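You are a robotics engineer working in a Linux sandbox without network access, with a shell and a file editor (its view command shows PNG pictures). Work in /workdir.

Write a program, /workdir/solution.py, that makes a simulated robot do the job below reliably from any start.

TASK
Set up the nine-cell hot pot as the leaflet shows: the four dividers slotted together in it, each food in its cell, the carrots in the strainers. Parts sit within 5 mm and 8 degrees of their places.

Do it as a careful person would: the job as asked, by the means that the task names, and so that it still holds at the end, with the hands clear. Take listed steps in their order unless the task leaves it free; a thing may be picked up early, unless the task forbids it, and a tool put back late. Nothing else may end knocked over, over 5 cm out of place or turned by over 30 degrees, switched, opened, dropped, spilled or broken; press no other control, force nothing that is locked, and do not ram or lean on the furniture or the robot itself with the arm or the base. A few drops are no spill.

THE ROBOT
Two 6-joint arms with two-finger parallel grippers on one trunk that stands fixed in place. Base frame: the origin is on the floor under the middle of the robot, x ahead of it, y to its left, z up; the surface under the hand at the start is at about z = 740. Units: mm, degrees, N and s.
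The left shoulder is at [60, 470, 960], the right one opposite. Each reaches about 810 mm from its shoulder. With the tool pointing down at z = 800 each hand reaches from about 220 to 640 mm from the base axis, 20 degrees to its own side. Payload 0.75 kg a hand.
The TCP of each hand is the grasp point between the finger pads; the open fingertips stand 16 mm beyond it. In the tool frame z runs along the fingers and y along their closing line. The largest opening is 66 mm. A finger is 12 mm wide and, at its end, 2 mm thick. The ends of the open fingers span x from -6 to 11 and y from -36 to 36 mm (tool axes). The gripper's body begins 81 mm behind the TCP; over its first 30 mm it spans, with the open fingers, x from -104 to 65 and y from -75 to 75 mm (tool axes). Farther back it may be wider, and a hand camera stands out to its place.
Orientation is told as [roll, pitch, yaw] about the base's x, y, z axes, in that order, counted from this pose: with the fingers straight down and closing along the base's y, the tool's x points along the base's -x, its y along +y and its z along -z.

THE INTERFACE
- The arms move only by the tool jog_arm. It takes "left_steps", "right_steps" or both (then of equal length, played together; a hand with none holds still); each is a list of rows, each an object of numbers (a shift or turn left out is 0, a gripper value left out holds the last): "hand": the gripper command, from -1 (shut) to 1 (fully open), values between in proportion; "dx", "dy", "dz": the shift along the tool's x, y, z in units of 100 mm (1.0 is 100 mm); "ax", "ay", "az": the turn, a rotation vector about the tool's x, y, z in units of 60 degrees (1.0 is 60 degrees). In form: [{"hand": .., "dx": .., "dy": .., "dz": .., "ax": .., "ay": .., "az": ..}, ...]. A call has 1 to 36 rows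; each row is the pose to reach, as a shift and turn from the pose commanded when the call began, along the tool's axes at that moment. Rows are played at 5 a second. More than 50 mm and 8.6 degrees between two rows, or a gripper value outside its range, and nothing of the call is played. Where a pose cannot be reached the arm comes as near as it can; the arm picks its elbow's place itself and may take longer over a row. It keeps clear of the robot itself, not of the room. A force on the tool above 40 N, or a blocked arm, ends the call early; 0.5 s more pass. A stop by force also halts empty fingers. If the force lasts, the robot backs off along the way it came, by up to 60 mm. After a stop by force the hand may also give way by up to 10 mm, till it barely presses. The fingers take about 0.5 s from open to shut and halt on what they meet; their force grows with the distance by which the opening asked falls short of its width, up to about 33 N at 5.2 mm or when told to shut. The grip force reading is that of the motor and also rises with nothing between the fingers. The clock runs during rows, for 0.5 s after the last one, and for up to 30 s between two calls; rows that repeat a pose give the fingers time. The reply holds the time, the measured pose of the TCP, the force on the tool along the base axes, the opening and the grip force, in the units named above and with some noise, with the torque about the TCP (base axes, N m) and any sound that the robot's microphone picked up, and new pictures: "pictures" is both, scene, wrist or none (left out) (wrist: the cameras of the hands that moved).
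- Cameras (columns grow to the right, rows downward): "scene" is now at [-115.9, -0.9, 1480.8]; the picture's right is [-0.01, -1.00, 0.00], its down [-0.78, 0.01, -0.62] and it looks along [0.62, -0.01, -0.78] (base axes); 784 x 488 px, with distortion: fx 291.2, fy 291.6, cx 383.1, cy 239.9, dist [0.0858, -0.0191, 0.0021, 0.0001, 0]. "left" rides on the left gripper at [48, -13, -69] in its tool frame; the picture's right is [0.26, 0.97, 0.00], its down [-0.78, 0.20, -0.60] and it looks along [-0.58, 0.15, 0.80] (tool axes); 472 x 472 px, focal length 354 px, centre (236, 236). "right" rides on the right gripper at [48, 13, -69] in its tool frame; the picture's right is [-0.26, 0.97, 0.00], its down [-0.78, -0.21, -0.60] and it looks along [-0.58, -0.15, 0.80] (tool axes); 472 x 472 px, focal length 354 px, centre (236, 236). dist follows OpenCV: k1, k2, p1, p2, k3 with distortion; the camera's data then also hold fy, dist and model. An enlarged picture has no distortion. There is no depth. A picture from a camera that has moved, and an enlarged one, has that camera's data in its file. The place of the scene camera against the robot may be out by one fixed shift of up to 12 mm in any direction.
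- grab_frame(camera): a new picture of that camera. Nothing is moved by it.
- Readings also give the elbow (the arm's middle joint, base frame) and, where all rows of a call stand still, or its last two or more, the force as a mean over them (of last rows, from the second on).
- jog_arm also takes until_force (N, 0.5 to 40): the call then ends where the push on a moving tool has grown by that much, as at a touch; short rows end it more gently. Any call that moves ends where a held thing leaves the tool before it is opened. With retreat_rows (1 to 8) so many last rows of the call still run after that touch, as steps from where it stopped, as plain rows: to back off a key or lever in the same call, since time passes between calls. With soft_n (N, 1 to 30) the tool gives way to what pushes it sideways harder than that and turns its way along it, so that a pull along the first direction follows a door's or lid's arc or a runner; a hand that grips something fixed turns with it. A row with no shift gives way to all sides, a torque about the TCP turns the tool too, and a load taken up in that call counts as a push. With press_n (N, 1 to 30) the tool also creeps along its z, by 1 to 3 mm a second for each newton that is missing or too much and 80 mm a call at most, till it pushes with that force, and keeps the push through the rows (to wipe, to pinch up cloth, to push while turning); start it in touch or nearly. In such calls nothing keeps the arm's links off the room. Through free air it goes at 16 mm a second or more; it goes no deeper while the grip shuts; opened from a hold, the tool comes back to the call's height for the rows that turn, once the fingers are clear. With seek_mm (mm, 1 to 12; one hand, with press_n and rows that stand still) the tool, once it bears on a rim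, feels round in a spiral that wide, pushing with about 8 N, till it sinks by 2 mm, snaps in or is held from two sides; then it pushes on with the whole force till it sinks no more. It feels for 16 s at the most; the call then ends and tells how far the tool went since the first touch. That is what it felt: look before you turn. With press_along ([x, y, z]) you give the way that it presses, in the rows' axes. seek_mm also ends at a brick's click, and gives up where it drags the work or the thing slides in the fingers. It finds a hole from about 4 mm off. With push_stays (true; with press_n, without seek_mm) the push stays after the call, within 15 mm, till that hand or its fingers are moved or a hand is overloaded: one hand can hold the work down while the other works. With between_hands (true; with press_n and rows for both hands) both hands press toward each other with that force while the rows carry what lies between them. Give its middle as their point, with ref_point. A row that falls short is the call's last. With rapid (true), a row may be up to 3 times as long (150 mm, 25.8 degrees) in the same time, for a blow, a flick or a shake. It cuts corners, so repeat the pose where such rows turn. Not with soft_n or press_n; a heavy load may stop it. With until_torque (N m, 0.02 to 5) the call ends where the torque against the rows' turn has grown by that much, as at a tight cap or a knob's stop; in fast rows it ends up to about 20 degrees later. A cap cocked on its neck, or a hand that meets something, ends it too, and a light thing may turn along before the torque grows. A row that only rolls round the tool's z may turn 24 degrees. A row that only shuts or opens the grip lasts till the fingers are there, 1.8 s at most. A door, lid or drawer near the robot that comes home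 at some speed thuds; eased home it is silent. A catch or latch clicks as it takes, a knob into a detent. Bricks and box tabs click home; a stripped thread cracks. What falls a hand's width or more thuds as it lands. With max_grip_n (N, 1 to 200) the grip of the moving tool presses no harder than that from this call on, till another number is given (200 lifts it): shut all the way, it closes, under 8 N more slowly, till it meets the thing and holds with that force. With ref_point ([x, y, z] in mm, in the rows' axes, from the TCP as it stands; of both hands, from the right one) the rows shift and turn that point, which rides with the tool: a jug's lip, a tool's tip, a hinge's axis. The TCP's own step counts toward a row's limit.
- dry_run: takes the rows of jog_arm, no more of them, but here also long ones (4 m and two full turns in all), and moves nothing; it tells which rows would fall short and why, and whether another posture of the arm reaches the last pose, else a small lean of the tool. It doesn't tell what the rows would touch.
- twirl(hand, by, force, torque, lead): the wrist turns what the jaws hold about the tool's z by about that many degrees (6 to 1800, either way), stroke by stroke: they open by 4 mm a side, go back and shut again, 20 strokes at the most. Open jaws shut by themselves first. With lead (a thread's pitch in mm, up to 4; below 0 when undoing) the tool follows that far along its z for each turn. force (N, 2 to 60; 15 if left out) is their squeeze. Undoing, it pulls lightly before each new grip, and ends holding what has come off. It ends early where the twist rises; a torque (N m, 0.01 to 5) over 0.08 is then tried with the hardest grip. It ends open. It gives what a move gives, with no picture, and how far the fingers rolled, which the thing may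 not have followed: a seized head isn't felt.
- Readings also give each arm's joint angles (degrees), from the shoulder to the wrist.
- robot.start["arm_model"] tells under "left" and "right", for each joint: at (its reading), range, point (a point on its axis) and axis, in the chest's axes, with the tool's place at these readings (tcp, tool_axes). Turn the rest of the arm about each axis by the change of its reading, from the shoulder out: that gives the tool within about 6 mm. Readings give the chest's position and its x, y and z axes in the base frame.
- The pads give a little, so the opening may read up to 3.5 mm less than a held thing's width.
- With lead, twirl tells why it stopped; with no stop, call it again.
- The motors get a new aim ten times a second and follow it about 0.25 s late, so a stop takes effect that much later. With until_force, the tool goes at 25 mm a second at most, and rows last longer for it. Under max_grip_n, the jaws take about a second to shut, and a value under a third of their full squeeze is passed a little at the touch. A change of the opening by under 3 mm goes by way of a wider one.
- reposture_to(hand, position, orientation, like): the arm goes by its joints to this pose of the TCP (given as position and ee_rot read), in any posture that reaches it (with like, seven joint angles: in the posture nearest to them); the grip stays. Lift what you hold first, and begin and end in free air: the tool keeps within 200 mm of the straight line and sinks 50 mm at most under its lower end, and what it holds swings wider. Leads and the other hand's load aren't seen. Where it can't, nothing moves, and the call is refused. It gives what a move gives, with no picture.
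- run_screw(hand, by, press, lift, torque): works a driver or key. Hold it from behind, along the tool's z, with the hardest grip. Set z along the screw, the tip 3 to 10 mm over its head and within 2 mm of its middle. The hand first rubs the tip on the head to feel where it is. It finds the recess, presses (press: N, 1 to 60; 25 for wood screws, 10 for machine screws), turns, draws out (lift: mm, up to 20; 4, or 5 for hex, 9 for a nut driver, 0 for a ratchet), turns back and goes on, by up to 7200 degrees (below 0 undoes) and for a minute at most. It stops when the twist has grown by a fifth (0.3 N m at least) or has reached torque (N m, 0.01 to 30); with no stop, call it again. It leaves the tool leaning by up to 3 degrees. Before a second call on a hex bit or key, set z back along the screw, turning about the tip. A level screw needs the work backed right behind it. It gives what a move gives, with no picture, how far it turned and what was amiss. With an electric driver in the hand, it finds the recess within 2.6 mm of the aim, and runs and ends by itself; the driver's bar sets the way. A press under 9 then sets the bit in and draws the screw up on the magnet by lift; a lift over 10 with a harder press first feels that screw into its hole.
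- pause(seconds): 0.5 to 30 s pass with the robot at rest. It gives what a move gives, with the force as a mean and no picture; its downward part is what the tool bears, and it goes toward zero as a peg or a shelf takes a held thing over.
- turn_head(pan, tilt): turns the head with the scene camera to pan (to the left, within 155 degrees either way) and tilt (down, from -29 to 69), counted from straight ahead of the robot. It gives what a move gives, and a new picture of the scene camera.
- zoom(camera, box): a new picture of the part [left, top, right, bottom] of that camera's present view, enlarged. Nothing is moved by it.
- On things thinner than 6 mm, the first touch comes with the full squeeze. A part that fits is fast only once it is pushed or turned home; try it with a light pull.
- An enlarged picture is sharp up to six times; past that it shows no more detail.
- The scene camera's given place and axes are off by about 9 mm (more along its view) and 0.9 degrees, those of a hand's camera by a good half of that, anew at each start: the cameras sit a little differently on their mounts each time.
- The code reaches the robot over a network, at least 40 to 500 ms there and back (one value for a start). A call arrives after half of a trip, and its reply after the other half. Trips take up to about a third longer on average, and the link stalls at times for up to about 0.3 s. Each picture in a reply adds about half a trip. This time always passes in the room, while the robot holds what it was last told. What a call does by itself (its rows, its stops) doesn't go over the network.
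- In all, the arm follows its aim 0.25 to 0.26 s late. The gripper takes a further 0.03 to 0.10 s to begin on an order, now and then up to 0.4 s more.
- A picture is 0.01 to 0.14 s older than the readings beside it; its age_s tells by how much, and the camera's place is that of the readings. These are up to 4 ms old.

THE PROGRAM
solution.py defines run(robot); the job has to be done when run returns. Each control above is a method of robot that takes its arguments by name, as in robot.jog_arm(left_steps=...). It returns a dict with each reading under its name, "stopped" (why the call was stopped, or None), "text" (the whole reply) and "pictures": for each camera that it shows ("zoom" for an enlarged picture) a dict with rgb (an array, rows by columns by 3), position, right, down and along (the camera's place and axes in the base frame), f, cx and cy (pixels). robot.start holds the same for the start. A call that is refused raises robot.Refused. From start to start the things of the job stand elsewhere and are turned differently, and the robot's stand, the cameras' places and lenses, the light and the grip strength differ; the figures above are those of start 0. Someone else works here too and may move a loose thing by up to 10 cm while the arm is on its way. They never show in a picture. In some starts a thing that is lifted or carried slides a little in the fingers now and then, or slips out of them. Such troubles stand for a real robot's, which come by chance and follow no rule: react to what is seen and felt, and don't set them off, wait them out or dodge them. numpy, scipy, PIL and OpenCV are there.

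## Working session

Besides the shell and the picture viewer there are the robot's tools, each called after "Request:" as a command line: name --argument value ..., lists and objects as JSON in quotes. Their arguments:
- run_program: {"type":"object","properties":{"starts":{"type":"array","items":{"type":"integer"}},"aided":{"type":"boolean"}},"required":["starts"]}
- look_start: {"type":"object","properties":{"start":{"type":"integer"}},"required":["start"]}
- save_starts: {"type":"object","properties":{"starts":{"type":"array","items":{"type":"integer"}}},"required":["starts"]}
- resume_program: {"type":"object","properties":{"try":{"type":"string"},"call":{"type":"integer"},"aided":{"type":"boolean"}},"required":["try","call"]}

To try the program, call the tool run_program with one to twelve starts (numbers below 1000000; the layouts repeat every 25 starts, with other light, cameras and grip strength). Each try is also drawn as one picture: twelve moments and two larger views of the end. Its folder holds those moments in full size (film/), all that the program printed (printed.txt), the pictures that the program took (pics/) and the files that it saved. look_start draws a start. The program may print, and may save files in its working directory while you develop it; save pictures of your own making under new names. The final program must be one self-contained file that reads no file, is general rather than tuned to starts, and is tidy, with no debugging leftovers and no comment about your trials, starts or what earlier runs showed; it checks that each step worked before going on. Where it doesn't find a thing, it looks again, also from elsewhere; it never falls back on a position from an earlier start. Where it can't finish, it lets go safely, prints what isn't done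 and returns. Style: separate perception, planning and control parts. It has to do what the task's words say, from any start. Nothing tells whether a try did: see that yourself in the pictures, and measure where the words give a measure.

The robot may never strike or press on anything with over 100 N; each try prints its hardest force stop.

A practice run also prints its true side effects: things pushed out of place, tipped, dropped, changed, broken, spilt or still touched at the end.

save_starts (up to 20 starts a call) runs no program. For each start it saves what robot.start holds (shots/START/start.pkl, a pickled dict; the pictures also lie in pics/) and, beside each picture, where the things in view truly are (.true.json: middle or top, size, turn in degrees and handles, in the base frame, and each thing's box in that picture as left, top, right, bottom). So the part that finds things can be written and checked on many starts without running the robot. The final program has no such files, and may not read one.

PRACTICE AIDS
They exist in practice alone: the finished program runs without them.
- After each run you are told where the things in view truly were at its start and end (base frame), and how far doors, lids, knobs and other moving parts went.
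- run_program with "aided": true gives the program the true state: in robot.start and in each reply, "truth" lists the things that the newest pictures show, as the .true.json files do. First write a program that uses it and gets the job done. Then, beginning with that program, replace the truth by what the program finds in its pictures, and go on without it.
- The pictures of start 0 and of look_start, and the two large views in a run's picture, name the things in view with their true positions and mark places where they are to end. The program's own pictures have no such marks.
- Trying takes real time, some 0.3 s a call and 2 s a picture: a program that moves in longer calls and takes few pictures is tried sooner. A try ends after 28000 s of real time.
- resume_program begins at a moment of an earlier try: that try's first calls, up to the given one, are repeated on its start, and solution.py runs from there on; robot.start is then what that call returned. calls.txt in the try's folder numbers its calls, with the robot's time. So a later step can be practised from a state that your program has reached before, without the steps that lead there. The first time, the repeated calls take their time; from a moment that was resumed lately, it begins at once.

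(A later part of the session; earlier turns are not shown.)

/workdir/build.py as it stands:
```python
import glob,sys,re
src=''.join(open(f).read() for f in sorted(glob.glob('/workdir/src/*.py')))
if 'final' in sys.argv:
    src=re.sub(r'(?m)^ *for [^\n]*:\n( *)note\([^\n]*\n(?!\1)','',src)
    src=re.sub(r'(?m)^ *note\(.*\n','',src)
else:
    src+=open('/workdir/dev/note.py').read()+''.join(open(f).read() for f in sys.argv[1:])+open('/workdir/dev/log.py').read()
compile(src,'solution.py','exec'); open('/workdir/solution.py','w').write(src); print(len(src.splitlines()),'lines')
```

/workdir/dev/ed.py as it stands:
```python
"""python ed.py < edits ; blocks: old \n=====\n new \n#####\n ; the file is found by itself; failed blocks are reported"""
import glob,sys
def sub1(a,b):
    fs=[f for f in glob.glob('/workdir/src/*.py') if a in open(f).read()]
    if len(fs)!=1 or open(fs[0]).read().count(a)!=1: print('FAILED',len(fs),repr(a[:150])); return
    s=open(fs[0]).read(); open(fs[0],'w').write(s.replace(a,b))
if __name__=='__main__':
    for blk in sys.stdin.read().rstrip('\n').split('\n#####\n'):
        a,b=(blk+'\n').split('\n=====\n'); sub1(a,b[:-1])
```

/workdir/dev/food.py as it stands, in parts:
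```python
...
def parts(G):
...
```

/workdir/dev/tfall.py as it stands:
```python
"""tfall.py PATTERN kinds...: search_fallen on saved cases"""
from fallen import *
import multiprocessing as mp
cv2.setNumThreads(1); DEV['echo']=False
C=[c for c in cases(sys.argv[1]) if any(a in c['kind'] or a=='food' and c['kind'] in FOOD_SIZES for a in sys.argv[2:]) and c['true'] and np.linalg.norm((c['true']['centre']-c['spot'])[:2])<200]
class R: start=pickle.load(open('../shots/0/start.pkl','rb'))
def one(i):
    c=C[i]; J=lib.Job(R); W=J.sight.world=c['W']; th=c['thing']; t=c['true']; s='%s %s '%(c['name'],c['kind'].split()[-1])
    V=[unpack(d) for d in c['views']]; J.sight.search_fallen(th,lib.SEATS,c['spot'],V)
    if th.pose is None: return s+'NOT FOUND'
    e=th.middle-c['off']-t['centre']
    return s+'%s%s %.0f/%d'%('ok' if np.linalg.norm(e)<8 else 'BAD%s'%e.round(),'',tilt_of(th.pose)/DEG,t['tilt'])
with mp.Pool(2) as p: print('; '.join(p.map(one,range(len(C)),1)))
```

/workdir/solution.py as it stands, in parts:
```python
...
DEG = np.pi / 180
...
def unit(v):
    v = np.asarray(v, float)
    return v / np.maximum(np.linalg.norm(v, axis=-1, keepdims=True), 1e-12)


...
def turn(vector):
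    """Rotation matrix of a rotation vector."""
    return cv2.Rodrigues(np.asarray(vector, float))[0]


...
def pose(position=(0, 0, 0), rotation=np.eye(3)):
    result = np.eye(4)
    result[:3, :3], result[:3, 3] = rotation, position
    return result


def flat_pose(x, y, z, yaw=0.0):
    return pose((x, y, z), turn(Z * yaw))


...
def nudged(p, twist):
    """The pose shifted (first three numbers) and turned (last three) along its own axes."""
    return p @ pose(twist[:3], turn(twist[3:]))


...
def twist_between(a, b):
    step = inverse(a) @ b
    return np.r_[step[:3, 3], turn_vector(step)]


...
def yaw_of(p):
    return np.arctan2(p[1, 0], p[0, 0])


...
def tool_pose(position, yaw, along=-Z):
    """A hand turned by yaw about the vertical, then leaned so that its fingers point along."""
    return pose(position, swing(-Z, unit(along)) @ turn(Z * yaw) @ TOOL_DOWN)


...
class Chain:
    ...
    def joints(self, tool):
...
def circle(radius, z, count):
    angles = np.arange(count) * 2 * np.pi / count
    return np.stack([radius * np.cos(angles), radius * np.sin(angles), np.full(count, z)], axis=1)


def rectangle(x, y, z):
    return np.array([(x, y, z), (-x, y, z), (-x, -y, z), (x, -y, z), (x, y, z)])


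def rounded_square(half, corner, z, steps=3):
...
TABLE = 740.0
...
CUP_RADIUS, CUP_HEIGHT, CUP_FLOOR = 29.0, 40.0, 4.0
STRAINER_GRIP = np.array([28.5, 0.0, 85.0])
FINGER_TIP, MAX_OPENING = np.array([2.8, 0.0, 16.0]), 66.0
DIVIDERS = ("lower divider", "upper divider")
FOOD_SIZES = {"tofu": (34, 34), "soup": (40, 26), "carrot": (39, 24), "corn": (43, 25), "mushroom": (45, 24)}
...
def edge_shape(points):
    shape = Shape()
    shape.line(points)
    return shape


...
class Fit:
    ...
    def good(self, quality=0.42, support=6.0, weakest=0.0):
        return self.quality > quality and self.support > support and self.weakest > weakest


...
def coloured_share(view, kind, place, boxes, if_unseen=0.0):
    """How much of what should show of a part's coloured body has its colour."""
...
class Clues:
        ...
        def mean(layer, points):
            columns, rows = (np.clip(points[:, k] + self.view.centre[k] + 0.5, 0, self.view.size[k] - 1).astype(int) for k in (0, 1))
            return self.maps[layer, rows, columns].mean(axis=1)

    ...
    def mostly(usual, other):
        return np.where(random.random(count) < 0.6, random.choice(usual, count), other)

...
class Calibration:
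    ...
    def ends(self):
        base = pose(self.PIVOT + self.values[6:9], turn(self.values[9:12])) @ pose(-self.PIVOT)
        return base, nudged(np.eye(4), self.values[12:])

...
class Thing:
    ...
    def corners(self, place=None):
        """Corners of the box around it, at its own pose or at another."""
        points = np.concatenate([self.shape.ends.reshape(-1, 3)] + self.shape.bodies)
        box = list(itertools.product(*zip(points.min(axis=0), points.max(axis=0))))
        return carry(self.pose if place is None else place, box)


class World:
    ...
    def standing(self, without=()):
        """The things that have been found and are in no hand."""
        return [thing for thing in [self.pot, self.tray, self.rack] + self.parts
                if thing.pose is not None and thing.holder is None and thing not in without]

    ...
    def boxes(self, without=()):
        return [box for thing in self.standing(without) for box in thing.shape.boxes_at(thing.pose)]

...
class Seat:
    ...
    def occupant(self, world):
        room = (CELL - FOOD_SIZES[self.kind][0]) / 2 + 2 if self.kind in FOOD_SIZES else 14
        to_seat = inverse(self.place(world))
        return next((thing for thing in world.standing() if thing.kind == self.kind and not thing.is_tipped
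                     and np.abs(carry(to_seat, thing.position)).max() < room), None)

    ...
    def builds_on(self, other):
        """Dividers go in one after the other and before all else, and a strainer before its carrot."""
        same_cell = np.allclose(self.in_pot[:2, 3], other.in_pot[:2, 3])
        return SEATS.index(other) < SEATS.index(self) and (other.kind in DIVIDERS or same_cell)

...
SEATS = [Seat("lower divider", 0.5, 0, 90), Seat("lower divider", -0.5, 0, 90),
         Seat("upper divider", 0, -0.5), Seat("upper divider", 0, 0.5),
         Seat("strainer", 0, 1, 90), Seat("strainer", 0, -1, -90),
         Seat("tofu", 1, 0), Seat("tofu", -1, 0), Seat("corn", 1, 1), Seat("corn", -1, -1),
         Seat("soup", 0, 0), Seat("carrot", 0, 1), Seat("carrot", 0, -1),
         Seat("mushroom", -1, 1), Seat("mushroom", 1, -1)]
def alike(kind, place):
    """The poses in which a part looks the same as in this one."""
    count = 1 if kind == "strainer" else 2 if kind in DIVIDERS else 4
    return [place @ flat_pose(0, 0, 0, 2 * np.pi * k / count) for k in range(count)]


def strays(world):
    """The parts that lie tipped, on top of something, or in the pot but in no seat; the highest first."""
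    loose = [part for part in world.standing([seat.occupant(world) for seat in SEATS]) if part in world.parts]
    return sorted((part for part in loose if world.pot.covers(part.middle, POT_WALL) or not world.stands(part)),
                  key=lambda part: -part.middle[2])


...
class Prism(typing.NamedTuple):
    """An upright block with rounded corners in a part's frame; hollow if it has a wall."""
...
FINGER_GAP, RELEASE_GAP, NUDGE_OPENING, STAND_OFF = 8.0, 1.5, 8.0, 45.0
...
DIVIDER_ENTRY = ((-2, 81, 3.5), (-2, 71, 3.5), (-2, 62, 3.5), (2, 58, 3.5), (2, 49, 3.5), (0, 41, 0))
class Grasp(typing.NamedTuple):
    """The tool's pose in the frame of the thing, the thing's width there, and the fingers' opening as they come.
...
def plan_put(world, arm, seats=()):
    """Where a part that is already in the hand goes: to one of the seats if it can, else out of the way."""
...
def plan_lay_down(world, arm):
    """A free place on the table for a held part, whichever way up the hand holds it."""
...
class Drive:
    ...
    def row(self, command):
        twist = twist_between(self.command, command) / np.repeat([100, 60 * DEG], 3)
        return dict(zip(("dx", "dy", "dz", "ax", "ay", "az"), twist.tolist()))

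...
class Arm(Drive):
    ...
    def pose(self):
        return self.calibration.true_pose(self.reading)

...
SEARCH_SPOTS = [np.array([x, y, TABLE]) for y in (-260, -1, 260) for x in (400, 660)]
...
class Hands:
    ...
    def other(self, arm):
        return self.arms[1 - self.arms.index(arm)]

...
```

```bash
cd /workdir; cat src/e_fit.py; awk 'length>125 {print FILENAME": "FNR": "$0}' solution.py
```

```text
# ======================================================================================
# Perception: fitting shapes to pictures
# ======================================================================================


def hidden(points, eye, boxes):
    """Which points lie behind one of the (pose, half sizes) boxes, seen from the eye."""
    rays = points.reshape(-1, 3) - eye
    length, rays = np.linalg.norm(rays, axis=1), unit(rays)
    result = np.zeros(len(rays), bool)
    for place, half in boxes:
        to_box = place[:3, 3] - eye
        near = np.flatnonzero(to_box @ to_box - (rays @ to_box) ** 2 < half @ half)
        middle, local = to_box @ place[:3, :3], rays[near] @ place[:3, :3] + 1e-9
        a, b = (middle - half) / local, (middle + half) / local
        enter = np.maximum(np.minimum(a, b).max(axis=1), 0.0)
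        result[near] |= np.minimum(np.maximum(a, b).min(axis=1), length[near]) > enter + 0.5
    return result.reshape(points.shape[:-1])


class View:
    """A picture, the pose of its camera (right, down, along) and the pixels that the robot hides."""

    CHANNELS = np.array([[0.33, 0.34, 0.33], [1.0, -1.0, 0.0], [0.0, 1.0, -1.0]], np.float32)

    def __init__(self, picture):
        self.rgb = np.ascontiguousarray(picture["rgb"], np.uint8)
        self.channels = cv2.GaussianBlur(self.rgb.astype(np.float32) @ self.CHANNELS.T, (0, 0), 0.6)
        axes = np.stack([picture["right"], picture["down"], picture["along"]], axis=1)
        self.told = pose(picture["position"], Rotation.from_matrix(axes).as_matrix())
        self.pose, self.reading = self.told, None
        self.focal, self.centre = picture["f"], np.array([picture["cx"], picture["cy"]]) - 0.5
        self.size = np.array(self.rgb.shape[1::-1])
        self.blocked = np.zeros(self.rgb.shape[:2], np.uint8)

    @property
    def eye(self):
        return self.pose[:3, 3]

    def depth(self, points):
        return (points - self.eye) @ self.pose[:3, 2]

    def project(self, points):
        local = (points - self.eye) @ self.pose[:3, :3]
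        return self.centre + self.focal * local[..., :2] / np.maximum(local[..., 2:], 3.0)

    def on_level(self, pixels, z):
        """Where the rays through the pixels meet the height z."""
        flat = (np.asarray(pixels, float) - self.centre) / self.focal
        rays = flat @ self.pose[:3, :2].T + self.pose[:3, 2]
        return self.eye + rays * (z - self.eye[2]) / np.minimum(rays[..., 2:], -1e-3)

    def outline(self, points):
        return cv2.convexHull(np.clip(np.round(self.project(points)), -9000, 9000).astype(np.int32))

    def block(self, points, margin):
        hull = self.outline(points)
        cv2.fillConvexPoly(self.blocked, hull, 1)
        cv2.polylines(self.blocked, [hull], True, 1, max(1, int(2 * margin)))

    def shows(self, pixels):
        inside = np.all((pixels > 2) & (pixels < self.size - 3), axis=-1)
        index = np.clip(np.round(pixels), 0, self.size - 1).astype(int)
        return inside & (self.blocked[index[..., 1], index[..., 0]] == 0)

    def sample(self, pixels, image=None):
        """The channels (or another image of this view) at pixels of any array shape."""
        image = self.channels if image is None else image
        grid = np.asarray(pixels, np.float32).reshape(len(pixels), -1, 2)
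        values = cv2.remap(image, grid, None, cv2.INTER_LINEAR, borderMode=cv2.BORDER_REPLICATE)
        return values.reshape(pixels.shape[:-1] + image.shape[2:])


class Probe:
    """The picture's edges found across each visible piece of a shape at a guessed pose."""

    CANDIDATES = 10
    HALF_CONTRAST = 2.5
    STEP = 0.5

    def __init__(self, view, shape, place, spread, boxes):
        self.view = view
        ends, weight = shape.seen_from(carry(inverse(place), view.eye))
        world = carry(place, ends)
        along = np.linspace(0.1, 0.9, 7)[:, None]
        points = world[:, :1] + along * (world[:, 1:] - world[:, :1])
        pixels = view.project(points)
        length = np.linalg.norm(pixels[:, -1] - pixels[:, 0], axis=1)
        keep = view.shows(pixels).all(axis=1) & (view.depth(points).min(axis=1) > 20) & (length > 1.5)
        keep[keep] = ~hidden(points[keep, ::3], view.eye, list(boxes) + shape.boxes_at(place)).any(axis=1)
        self.ends, pixels = ends[keep], pixels[keep]
        self.weight = weight[keep] * np.clip(length[keep] / 8, 0.3, 1)
        self.middle = view.project(world[keep].mean(axis=1))
        tangent = unit(pixels[:, -1] - pixels[:, 0])
        self.normal = np.stack([-tangent[:, 1], tangent[:, 0]], axis=1)
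        self.blur = np.hypot(0.7, 0.3 * view.focal / view.depth(points[keep, 3]))
        self.slope = (self.offsets(np.array([nudged(place, 1e-3 * column) for column in spread.T])) / 1e-3).T
        self.reach = np.minimum(3 * np.linalg.norm(self.slope, axis=1) + 3 * self.blur + 1, 130)
        if len(self.ends):
            self.search(pixels)

    def search(self, pixels):
        count = max(int(self.reach.max() / self.STEP) + 3, self.CANDIDATES)
        steps = np.arange(-count, count + 1) * self.STEP
        across = pixels[:, None] + steps[None, :, None, None] * self.normal[:, None, None]
        profile = self.view.sample(across).mean(axis=2)
        rise = np.linalg.norm(np.gradient(profile, self.STEP, axis=1), axis=2)
        before, after = np.roll(rise, 1, axis=1), np.roll(rise, -1, axis=1)
        valid = (rise > before) & (rise >= after) & self.view.shows(across[:, :, 3])
        valid &= np.abs(steps) <= self.reach[:, None]
        crest = np.maximum(rise - 0.7 * ndimage.grey_opening(rise, size=(1, 13)) - 0.4, 0)
        strength = valid * crest / (crest + self.HALF_CONTRAST)
        nearness = 1 - 0.3 * (steps / self.reach[:, None]) ** 2
        best = np.argsort(-strength * nearness, axis=1)[:, :self.CANDIDATES]
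        exact = steps + self.STEP * 0.5 * (before - after) / np.minimum(before - 2 * rise + after, -1e-6)
        self.found = np.take_along_axis(np.where(valid, exact, 0), best, axis=1).astype(np.float32)
        self.strength = np.take_along_axis(strength, best, axis=1).astype(np.float32)

    def offsets(self, places):
        """How far across its search line each piece lies, for each of many poses."""
        world = self.ends.reshape(-1, 3) @ places[:, :3, :3].transpose(0, 2, 1) + places[:, None, :3, 3]
        pixels = self.view.project(world).reshape(len(places), -1, 2, 2)
        start, run = pixels[:, :, 0] - self.middle, pixels[:, :, 1] - pixels[:, :, 0]
        crossing = self.normal[:, 0] * run[..., 1] - self.normal[:, 1] * run[..., 0]
        return (start[..., 0] * run[..., 1] - start[..., 1] * run[..., 0]) / np.minimum(crossing, -0.3)

    def match(self, places, slack):
        """For each pose and piece: the way to the best edge, its support and the tolerance used."""
        tolerance = np.hypot(self.blur, slack * self.reach).astype(np.float32)
        misses = self.found - self.offsets(places).astype(np.float32)[..., None]
        support = self.strength / (1 + 0.25 * (misses / tolerance[:, None]) ** 2) ** 2
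        best = support.argmax(axis=2)[..., None]
        return (np.take_along_axis(misses, best, axis=2)[..., 0],
                np.take_along_axis(support, best, axis=2)[..., 0] * self.weight, tolerance)


class Fit:
    """A fitted pose; information is about twists along its own axes, from the pictures alone.

    Quality is the share of the edges that were found, weakest that share for the motion they tell least about.
    """

    def __init__(self, place, state, support=0.0, amount=0.0, information=np.zeros((6, 6)), weakest=0.0):
        self.pose, self.support, self.amount = place, support, amount
        self.information, self.state, self.weakest = information, state, weakest
        self.quality = support / max(amount, 1e-6)
        self.score = support - 0.25 * amount - 0.2 * state @ state

    def good(self, quality=0.42, support=6.0, weakest=0.0):
        return self.quality > quality and self.support > support and self.weakest > weakest


def spread_of(shift, degrees):
    """Standard deviations of a twist as the columns of a matrix; a zero holds that direction."""
    sizes = np.r_[np.broadcast_to(shift, 3), np.broadcast_to(degrees, 3) * DEG]
    return np.diag(sizes)[:, sizes > 0]


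def spread_about(pivot, place, spread):
    """A spread along the axes of the pose pivot, told along the axes of place."""
    seen = inverse(place) @ pivot
    rotation = seen[:3, :3]
    return np.block([[rotation, np.cross(np.eye(3), seen[:3, 3]) @ rotation], [0 * rotation, rotation]]) @ spread


class Fitter:
    """Finds the pose near a guess at which a shape's edges lie on edges of the views."""

    def __init__(self, views, shape, guess, spread, boxes=()):
        self.views, self.shape, self.guess, self.spread, self.boxes = views, shape, guess, spread, boxes
        self.random = np.random.default_rng(0)

    def poses(self, states):
        return self.guess @ steps_of(states @ self.spread.T)

    def descend(self, state, scale, count, slacks):
        """Lets many starts around a state slide onto the nearest edges; best first."""
        place = self.poses(state[None])[0]
        probes = [Probe(view, self.shape, place, self.spread * scale, self.boxes) for view in self.views]
        probes = [probe for probe in probes if len(probe.ends)]
        if not probes:
            return [Fit(place, state)]
        slope = np.concatenate([probe.slope for probe in probes]) / scale
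        states = state + scale * self.random.normal(size=(count, len(state))) * np.linspace(0, 1.4, count)[:, None] ** 0.5
        prior = np.eye(len(state))
        for slack in slacks:
            places = self.poses(states)
            matches = [probe.match(places, slack) for probe in probes]
            miss, support, tolerance = (np.concatenate(part, axis=-1) for part in zip(*matches))
            weighted = (support / tolerance**2)[:, None] * slope.T
            stiffness = weighted @ slope
            pull = weighted @ miss[..., None] - states[..., None]
            states = states + np.linalg.solve(stiffness + prior, pull)[..., 0]
        weight = np.concatenate([probe.weight for probe in probes])
        ideal = slope.T * weight / tolerance**2 @ slope + prior
        unmix, total, places = np.linalg.pinv(self.spread), support.sum(axis=1), self.poses(states)
        fits = []
        for k in np.argsort(0.2 * np.sum(states**2, axis=1) - total):
            if all(np.abs(slope @ (states[k] - fit.state)).max() > 2.5 for fit in fits):
                weakest = np.linalg.eigvals(np.linalg.solve(ideal, stiffness[k] + prior)).real.min()
                fits.append(Fit(places[k], states[k], total[k], weight.sum(), unmix.T @ stiffness[k] @ unmix, weakest))
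            if len(fits) == 4:
                break
        return fits

    def polish(self, state):
        return self.descend(state, 0.01, 1, (0.2, 0, 0, 0))[0]

    def best(self, effort=1):
        state = np.zeros(self.spread.shape[1])
        slacks = (0.15, 0.15, 0.1, 0.07, 0.05, 0.03, 0.02, 0.01)
        fits = self.descend(state, 1.0, 40 * effort, slacks)
        for scale, kept in ((0.6, 4), (0.35, 3), (0.12, 2))[0 if effort > 1 else 1:]:
            found = [fit for start in fits[:kept] for fit in self.descend(start.state, scale, 12 * effort, slacks)[:2]]
            fits = sorted((self.polish(fit.state) for fit in found), key=lambda fit: -fit.score)
        return self.polish(fits[0].state)


def fit_shape(views, shape, guess, spread, boxes=(), effort=1):
    return Fitter(views, shape, guess, spread, boxes).best(effort)
solution.py: 780:         self.maps = np.array([edge - cv2.blur(edge, (5 * size[0],) * 2) / 2 for edge in wide] + [cv2.blur(self.colour, size)])
solution.py: 799:             columns, rows = (np.clip(points[:, k] + self.view.centre[k] + 0.5, 0, self.view.size[k] - 1).astype(int) for k in (0, 1))
solution.py: 813:         (yaw, spin, mostly([-90, 90], tilt)) if kind in DIVIDERS else (yaw, mostly([0, 90, 90, 170], tilt), spin)]).as_matrix()
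solution.py: 838:     for tolerance, kept, pieces in ((6, 2000, 20), (5, 1000, 30), (4, 500, 40), (3, 300, 50), (2.5, 200, 60), (2, 150, 80), (1.5, 100, 100)):
solution.py: 844:         twists = tolerance * random.normal(size=(kept, 30, 6)) * np.linspace(0, 1.5, 30)[:, None] / np.r_[1, 1, 1, levers / 1.5]
solution.py: 1166:         """Starts an arm's calibration. A first fit may slip along repeating edges, so the views lead in turn until all agree."""
solution.py: 1366:                 and all(np.linalg.norm(middle - part.middle) > 15 for part in self.world.standing() if part in self.world.parts)
solution.py: 1367:                 and (thing.kind in DIVIDERS or max(coloured_share(view, thing.kind, fit.pose, self.world.boxes()) for view in views) > 0.4))
solution.py: 1378:         rotations = Rotation.create_group("O").as_matrix() @ turn((0.4, 0.2, 0)) if thing.kind in FOOD_SIZES else [turn(X * np.pi)]
solution.py: 1463:         if self.kind in DIVIDERS and self.occupant(world) and any(other.occupant(world) for other in SEATS if other.builds_on(self)):
solution.py: 1518:     "strainer": [Prism((CUP_RADIUS,) * 2, CUP_HEIGHT + 1.5, CUP_RADIUS, wall=7), Prism((6, 7), 100, 2, (STRAINER_GRIP[0], 0))],
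solution.py: 1702:         look, line_up, *entry = (goal @ pose((along, 0, height), turn(Y * tilt * DEG)) for along, height, tilt in DIVIDER_ENTRY)
solution.py: 1737:     """The best of the ways to set a part down for which one of the candidates can be taken, from any side that looks alike."""
solution.py: 1776:     candidates = [occupant] if occupant else [thing for thing in world.standing(seated + strays(world)) if thing.kind == seat.kind]
solution.py: 1799:         touches = [Grasp(top @ touch.tool, 0, NUDGE_OPENING, touch.cost, 14 if thing.kind in DIVIDERS else 3) for touch in touches]
solution.py: 1825:         spare = [flat_pose(x, y, TABLE, yaw_of(arm.held_pose) + yaw * DEG) for x, y in free_spots(world, thing) for yaw in (-40, 0, 40)]
solution.py: 1870:                     found.append(Grasp(frame @ pose(Z * depth - FINGER_TIP), width, np.clip(width + 2 * FINGER_GAP, 24, MAX_OPENING),
solution.py: 1930:             found.append(Grasp(tool, grasp.width, opening, grasp.cost + abs(frame[0, 3]) * (kind in DIVIDERS) / 10 + 100 / min(room, 30)))
solution.py: 1950:     places = [tool_pose((x, y, 0), yaw * DEG) @ arm.grip for x, y in free_spots(world, arm.held) for yaw in range(-90, 91, 45)]
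solution.py: 1962: POT_OUTLINE = np.concatenate([edge_shape(points).ends[:, 0] for points in (rounded_square(119, 13, 1), rectangle(39, 143, 48))])
solution.py: 2010:     return {drive: [nudged(a, twist_between(a, b) * (k + 1) / count) for (a, b), count in zip(track, counts) for k in range(count)]
solution.py: 2037:             steps = {drive.side + "_steps": [drive.row(command) | fingers for command in part] for drive, part in parts.items()}
solution.py: 2199:         return (self.chain.joints(place)[5] / (100 * DEG)) ** 2 + (max(0, 40 - slack) / 15) ** 2 + (max(0, 20 - slack) / 3) ** 2
solution.py: 2302:         for spot in [part.corners(part.last_seen).mean(axis=0) for part in parts if part.last_seen is not None] + SEARCH_SPOTS:
solution.py: 2452:         goal = next(goal for goal in (plan_put(self.world, arm), plan_lay_down(self.world, arm), thing.pose) if goal is not None)
```

```bash
cd /workdir/dev; python ed.py <<'E'
        self.pose, self.support, self.amount = place, support, amount
=====
        self.pose, self.support = place, support
#####
        self.maps = np.array([edge - cv2.blur(edge, (5 * size[0],) * 2) / 2 for edge in wide] + [cv2.blur(self.colour, size)])
=====
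        edges = [edge - cv2.blur(edge, (5 * size[0],) * 2) / 2 for edge in wide]
        self.maps = np.array(edges + [cv2.blur(self.colour, size)])
#####
            columns, rows = (np.clip(points[:, k] + self.view.centre[k] + 0.5, 0, self.view.size[k] - 1).astype(int) for k in (0, 1))
=====
            columns, rows = (np.clip(points[:, k] + self.view.centre[k] + 0.5, 0, self.view.size[k] - 1).astype(int)
                             for k in (0, 1))
#####
    spin = mostly([0], spin / 9) if kind in DIVIDERS else spin
    rotations = Rotation.from_euler("ZYX" if kind in DIVIDERS else "ZXZ", degrees=True, angles=np.c_[
        (yaw, spin, mostly([-90, 90], tilt)) if kind in DIVIDERS else (yaw, mostly([0, 90, 90, 170], tilt), spin)]).as_matrix()
=====
    if kind in DIVIDERS:
        axes, angles = "ZYX", np.c_[yaw, mostly([0], spin / 9), mostly([-90, 90], tilt)]
    else:
        axes, angles = "ZXZ", np.c_[yaw, mostly([0, 90, 90, 170], tilt), spin]
    rotations = Rotation.from_euler(axes, angles, degrees=True).as_matrix()
#####
    for tolerance, kept, pieces in ((6, 2000, 20), (5, 1000, 30), (4, 500, 40), (3, 300, 50), (2.5, 200, 60), (2, 150, 80), (1.5, 100, 100)):
=====
    for tolerance, kept, pieces in ((6, 2000, 20), (5, 1000, 30), (4, 500, 40), (3, 300, 50),
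                                    (2.5, 200, 60), (2, 150, 80), (1.5, 100, 100)):
#####
        twists = tolerance * random.normal(size=(kept, 30, 6)) * np.linspace(0, 1.5, 30)[:, None] / np.r_[1, 1, 1, levers / 1.5]
=====
        twists = tolerance * random.normal(size=(kept, 30, 6)) * np.linspace(0, 1.5, 30)[:, None]
        twists[..., 3:] *= 1.5 / levers
#####
        """Starts an arm's calibration. A first fit may slip along repeating edges, so the views lead in turn until all agree."""
=====
        """Starts an arm's calibration. A first fit may slip along repeating edges, so each view leads in turn."""
#####
        return (fit.good(0.7 if may_be_printed else 0.48, 10, 0.3) and body[:, 2].min() > TABLE - 6
                and all(np.linalg.norm(middle - part.middle) > 15 for part in self.world.standing() if part in self.world.parts)
                and (thing.kind in DIVIDERS or max(coloured_share(view, thing.kind, fit.pose, self.world.boxes()) for view in views) > 0.4))
=====
        others = [part for part in self.world.standing() if part in self.world.parts]
        shares = (coloured_share(view, thing.kind, fit.pose, self.world.boxes()) for view in views)
        return (fit.good(0.7 if may_be_printed else 0.48, 10, 0.3) and body[:, 2].min() > TABLE - 6
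                and all(np.linalg.norm(middle - part.middle) > 15 for part in others)
                and (thing.kind in DIVIDERS or max(shares) > 0.4))
#####
        rotations = Rotation.create_group("O").as_matrix() @ turn((0.4, 0.2, 0)) if thing.kind in FOOD_SIZES else [turn(X * np.pi)]
=====
        all_ways = Rotation.create_group("O").as_matrix() @ turn((0.4, 0.2, 0))
        rotations = all_ways if thing.kind in FOOD_SIZES else [turn(X * np.pi)]
#####
        if self.kind in DIVIDERS and self.occupant(world) and any(other.occupant(world) for other in SEATS if other.builds_on(self)):
=====
        built_on = (other.occupant(world) for other in SEATS if other.builds_on(self))
        if self.kind in DIVIDERS and self.occupant(world) and any(built_on):
#####
    "strainer": [Prism((CUP_RADIUS,) * 2, CUP_HEIGHT + 1.5, CUP_RADIUS, wall=7), Prism((6, 7), 100, 2, (STRAINER_GRIP[0], 0))],
=====
    "strainer": [Prism((CUP_RADIUS,) * 2, CUP_HEIGHT + 1.5, CUP_RADIUS, wall=7),
                 Prism((6, 7), 100, 2, (STRAINER_GRIP[0], 0))],
#####
        look, line_up, *entry = (goal @ pose((along, 0, height), turn(Y * tilt * DEG)) for along, height, tilt in DIVIDER_ENTRY)
=====
        look, line_up, *entry = (goal @ pose((along, 0, height), turn(Y * tilt * DEG))
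                                 for along, height, tilt in DIVIDER_ENTRY)
#####
    """The best of the ways to set a part down for which one of the candidates can be taken, from any side that looks alike."""
=====
    """The best of the ways to set a part down for which a candidate can be taken, from any side that looks alike."""
#####
    seated = [other.occupant(world) for other in SEATS]
    candidates = [occupant] if occupant else [thing for thing in world.standing(seated + strays(world)) if thing.kind == seat.kind]
=====
    ready = world.standing([other.occupant(world) for other in SEATS] + strays(world))
    candidates = [occupant] if occupant else [thing for thing in ready if thing.kind == seat.kind]
#####
    for point in [np.zeros(3), *circle(5, 0, 8)]:
=====
    press = 14 if thing.kind in DIVIDERS else 3
    for point in [np.zeros(3), *circle(5, 0, 8)]:
#####
touch.cost, 14 if thing.kind in DIVIDERS else 3) for
=====
touch.cost, press) for
#####
        spare = [flat_pose(x, y, TABLE, yaw_of(arm.held_pose) + yaw * DEG) for x, y in free_spots(world, thing) for yaw in (-40, 0, 40)]
=====
        spare = [flat_pose(x, y, TABLE, yaw_of(arm.held_pose) + yaw * DEG)
                 for x, y in free_spots(world, thing) for yaw in (-40, 0, 40)]
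#####
        along = unit(down - (down @ axis) * axis)
=====
        along, opening = unit(down - (down @ axis) * axis), np.clip(width + 2 * FINGER_GAP, 24, MAX_OPENING)
#####
width, np.clip(width + 2 * FINGER_GAP, 24, MAX_OPENING),
=====
width, opening,
#####
            found.append(Grasp(tool, grasp.width, opening, grasp.cost + abs(frame[0, 3]) * (kind in DIVIDERS) / 10 + 100 / min(room, 30)))
=====
            off_middle = abs(frame[0, 3]) * (kind in DIVIDERS)
            found.append(Grasp(tool, grasp.width, opening, grasp.cost + off_middle / 10 + 100 / min(room, 30)))
#####
    places = [tool_pose((x, y, 0), yaw * DEG) @ arm.grip for x, y in free_spots(world, arm.held) for yaw in range(-90, 91, 45)]
=====
    places = [tool_pose((x, y, 0), yaw * DEG) @ arm.grip
              for x, y in free_spots(world, arm.held) for yaw in range(-90, 91, 45)]
#####
POT_OUTLINE = np.concatenate([edge_shape(points).ends[:, 0] for points in (rounded_square(119, 13, 1), rectangle(39, 143, 48))])
=====
POT_OUTLINE = np.concatenate([edge_shape(points).ends[:, 0]
                              for points in (rounded_square(119, 13, 1), rectangle(39, 143, 48))])
#####
    return {drive: [nudged(a, twist_between(a, b) * (k + 1) / count) for (a, b), count in zip(track, counts) for k in range(count)]
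=====
    return {drive: [nudged(a, twist_between(a, b) * (k + 1) / count)
                    for (a, b), count in zip(track, counts) for k in range(count)]
#####
            steps = {drive.side + "_steps": [drive.row(command) | fingers for command in part] for drive, part in parts.items()}
=====
            steps = {drive.side + "_steps": [drive.row(command) | fingers for command in part]
                     for drive, part in parts.items()}
#####
        slack = self.chain.slack(place)
        return (self.chain.joints(place)[5] / (100 * DEG)) ** 2 + 
=====
        slack, roll = self.chain.slack(place), self.chain.joints(place)[5]
        return (roll / (100 * DEG)) ** 2 + 
#####
        for spot in [part.corners(part.last_seen).mean(axis=0) for part in parts if part.last_seen is not None] + SEARCH_SPOTS:
=====
        last_spots = [part.corners(part.last_seen).mean(axis=0) for part in parts if part.last_seen is not None]
        for spot in last_spots + SEARCH_SPOTS:
#####
        goal = next(goal for goal in (plan_put(self.world, arm), plan_lay_down(self.world, arm), thing.pose) if goal is not None)
=====
        goals = (plan_put(self.world, arm), plan_lay_down(self.world, arm), thing.pose)
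        goal = next(goal for goal in goals if goal is not None)
E
cd ..; python build.py final; python dev/lint.py; grep -n "return (roll" solution.py; cp solution.py final_v3.py; cp -r src /tmp/src_036; cd dev; export OMP_NUM_THREADS=1 OPENBLAS_NUM_THREADS=1;  python wn.py 035_start12 672 | cut -c1-120 | head -6; python tfall.py '035_start1[01]' food divider
```

```text
2711 lines
undefined set()
long Counter({120: 14})
['            print(f"Looking again, as {trouble}.")', '    print("Not done: " + "; ".join(undone) + "." if undone else "The hot pot is set up.")']
2218:        return (roll / (100 * DEG)) ** 2 + (max(0, 40 - slack) / 15) ** 2 + (max(0, 20 - slack) / 3) ** 2
0 4/4 move rescue soup right 0.00 soup [419.3 -78.8 763.1 37.0 88.8 -61.0] [-36.5 2.2 11.3 -88.4 52.0 90.5] 0 [410.0 -44
0 4/4 misfit
0 4/4 move rescue soup right 2.72 soup [410.0 -44.0 763.1 37.0 88.8 -61.0] [-8.3 4.4 13.0 -90.0 0.0 -100.7] 26 None
0 4/4 misfit
0 9/8 handover soup 13.79 [3.8 -0.0 2.1 0.0 5.0 180.0] [427.7 -1.4 983.4 38.3 -31.9 -121.2]
0 13/13 put soup [315.0 200.0 740.0 0.0 0.0 -0.4]
```

```bash
cd /workdir/dev; export OMP_NUM_THREADS=1 OPENBLAS_NUM_THREADS=1; python tfall.py '030_start1[345]' corn divider strainer
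```

```text
13/118 divider ok 90/90; 13/176 corn ok 41/40; 13/197 strainer BAD[ 8.  2. -1.] 91/90; 14/93 divider ok 90/90; 14/114 corn ok 16/16; 14/134 corn ok 89/90; 14/169 strainer ok 46/46; 15/134 divider ok 90/90; 15/175 corn BAD[1. 8. 4.] 74/90; 15/218 strainer ok 97/97
```

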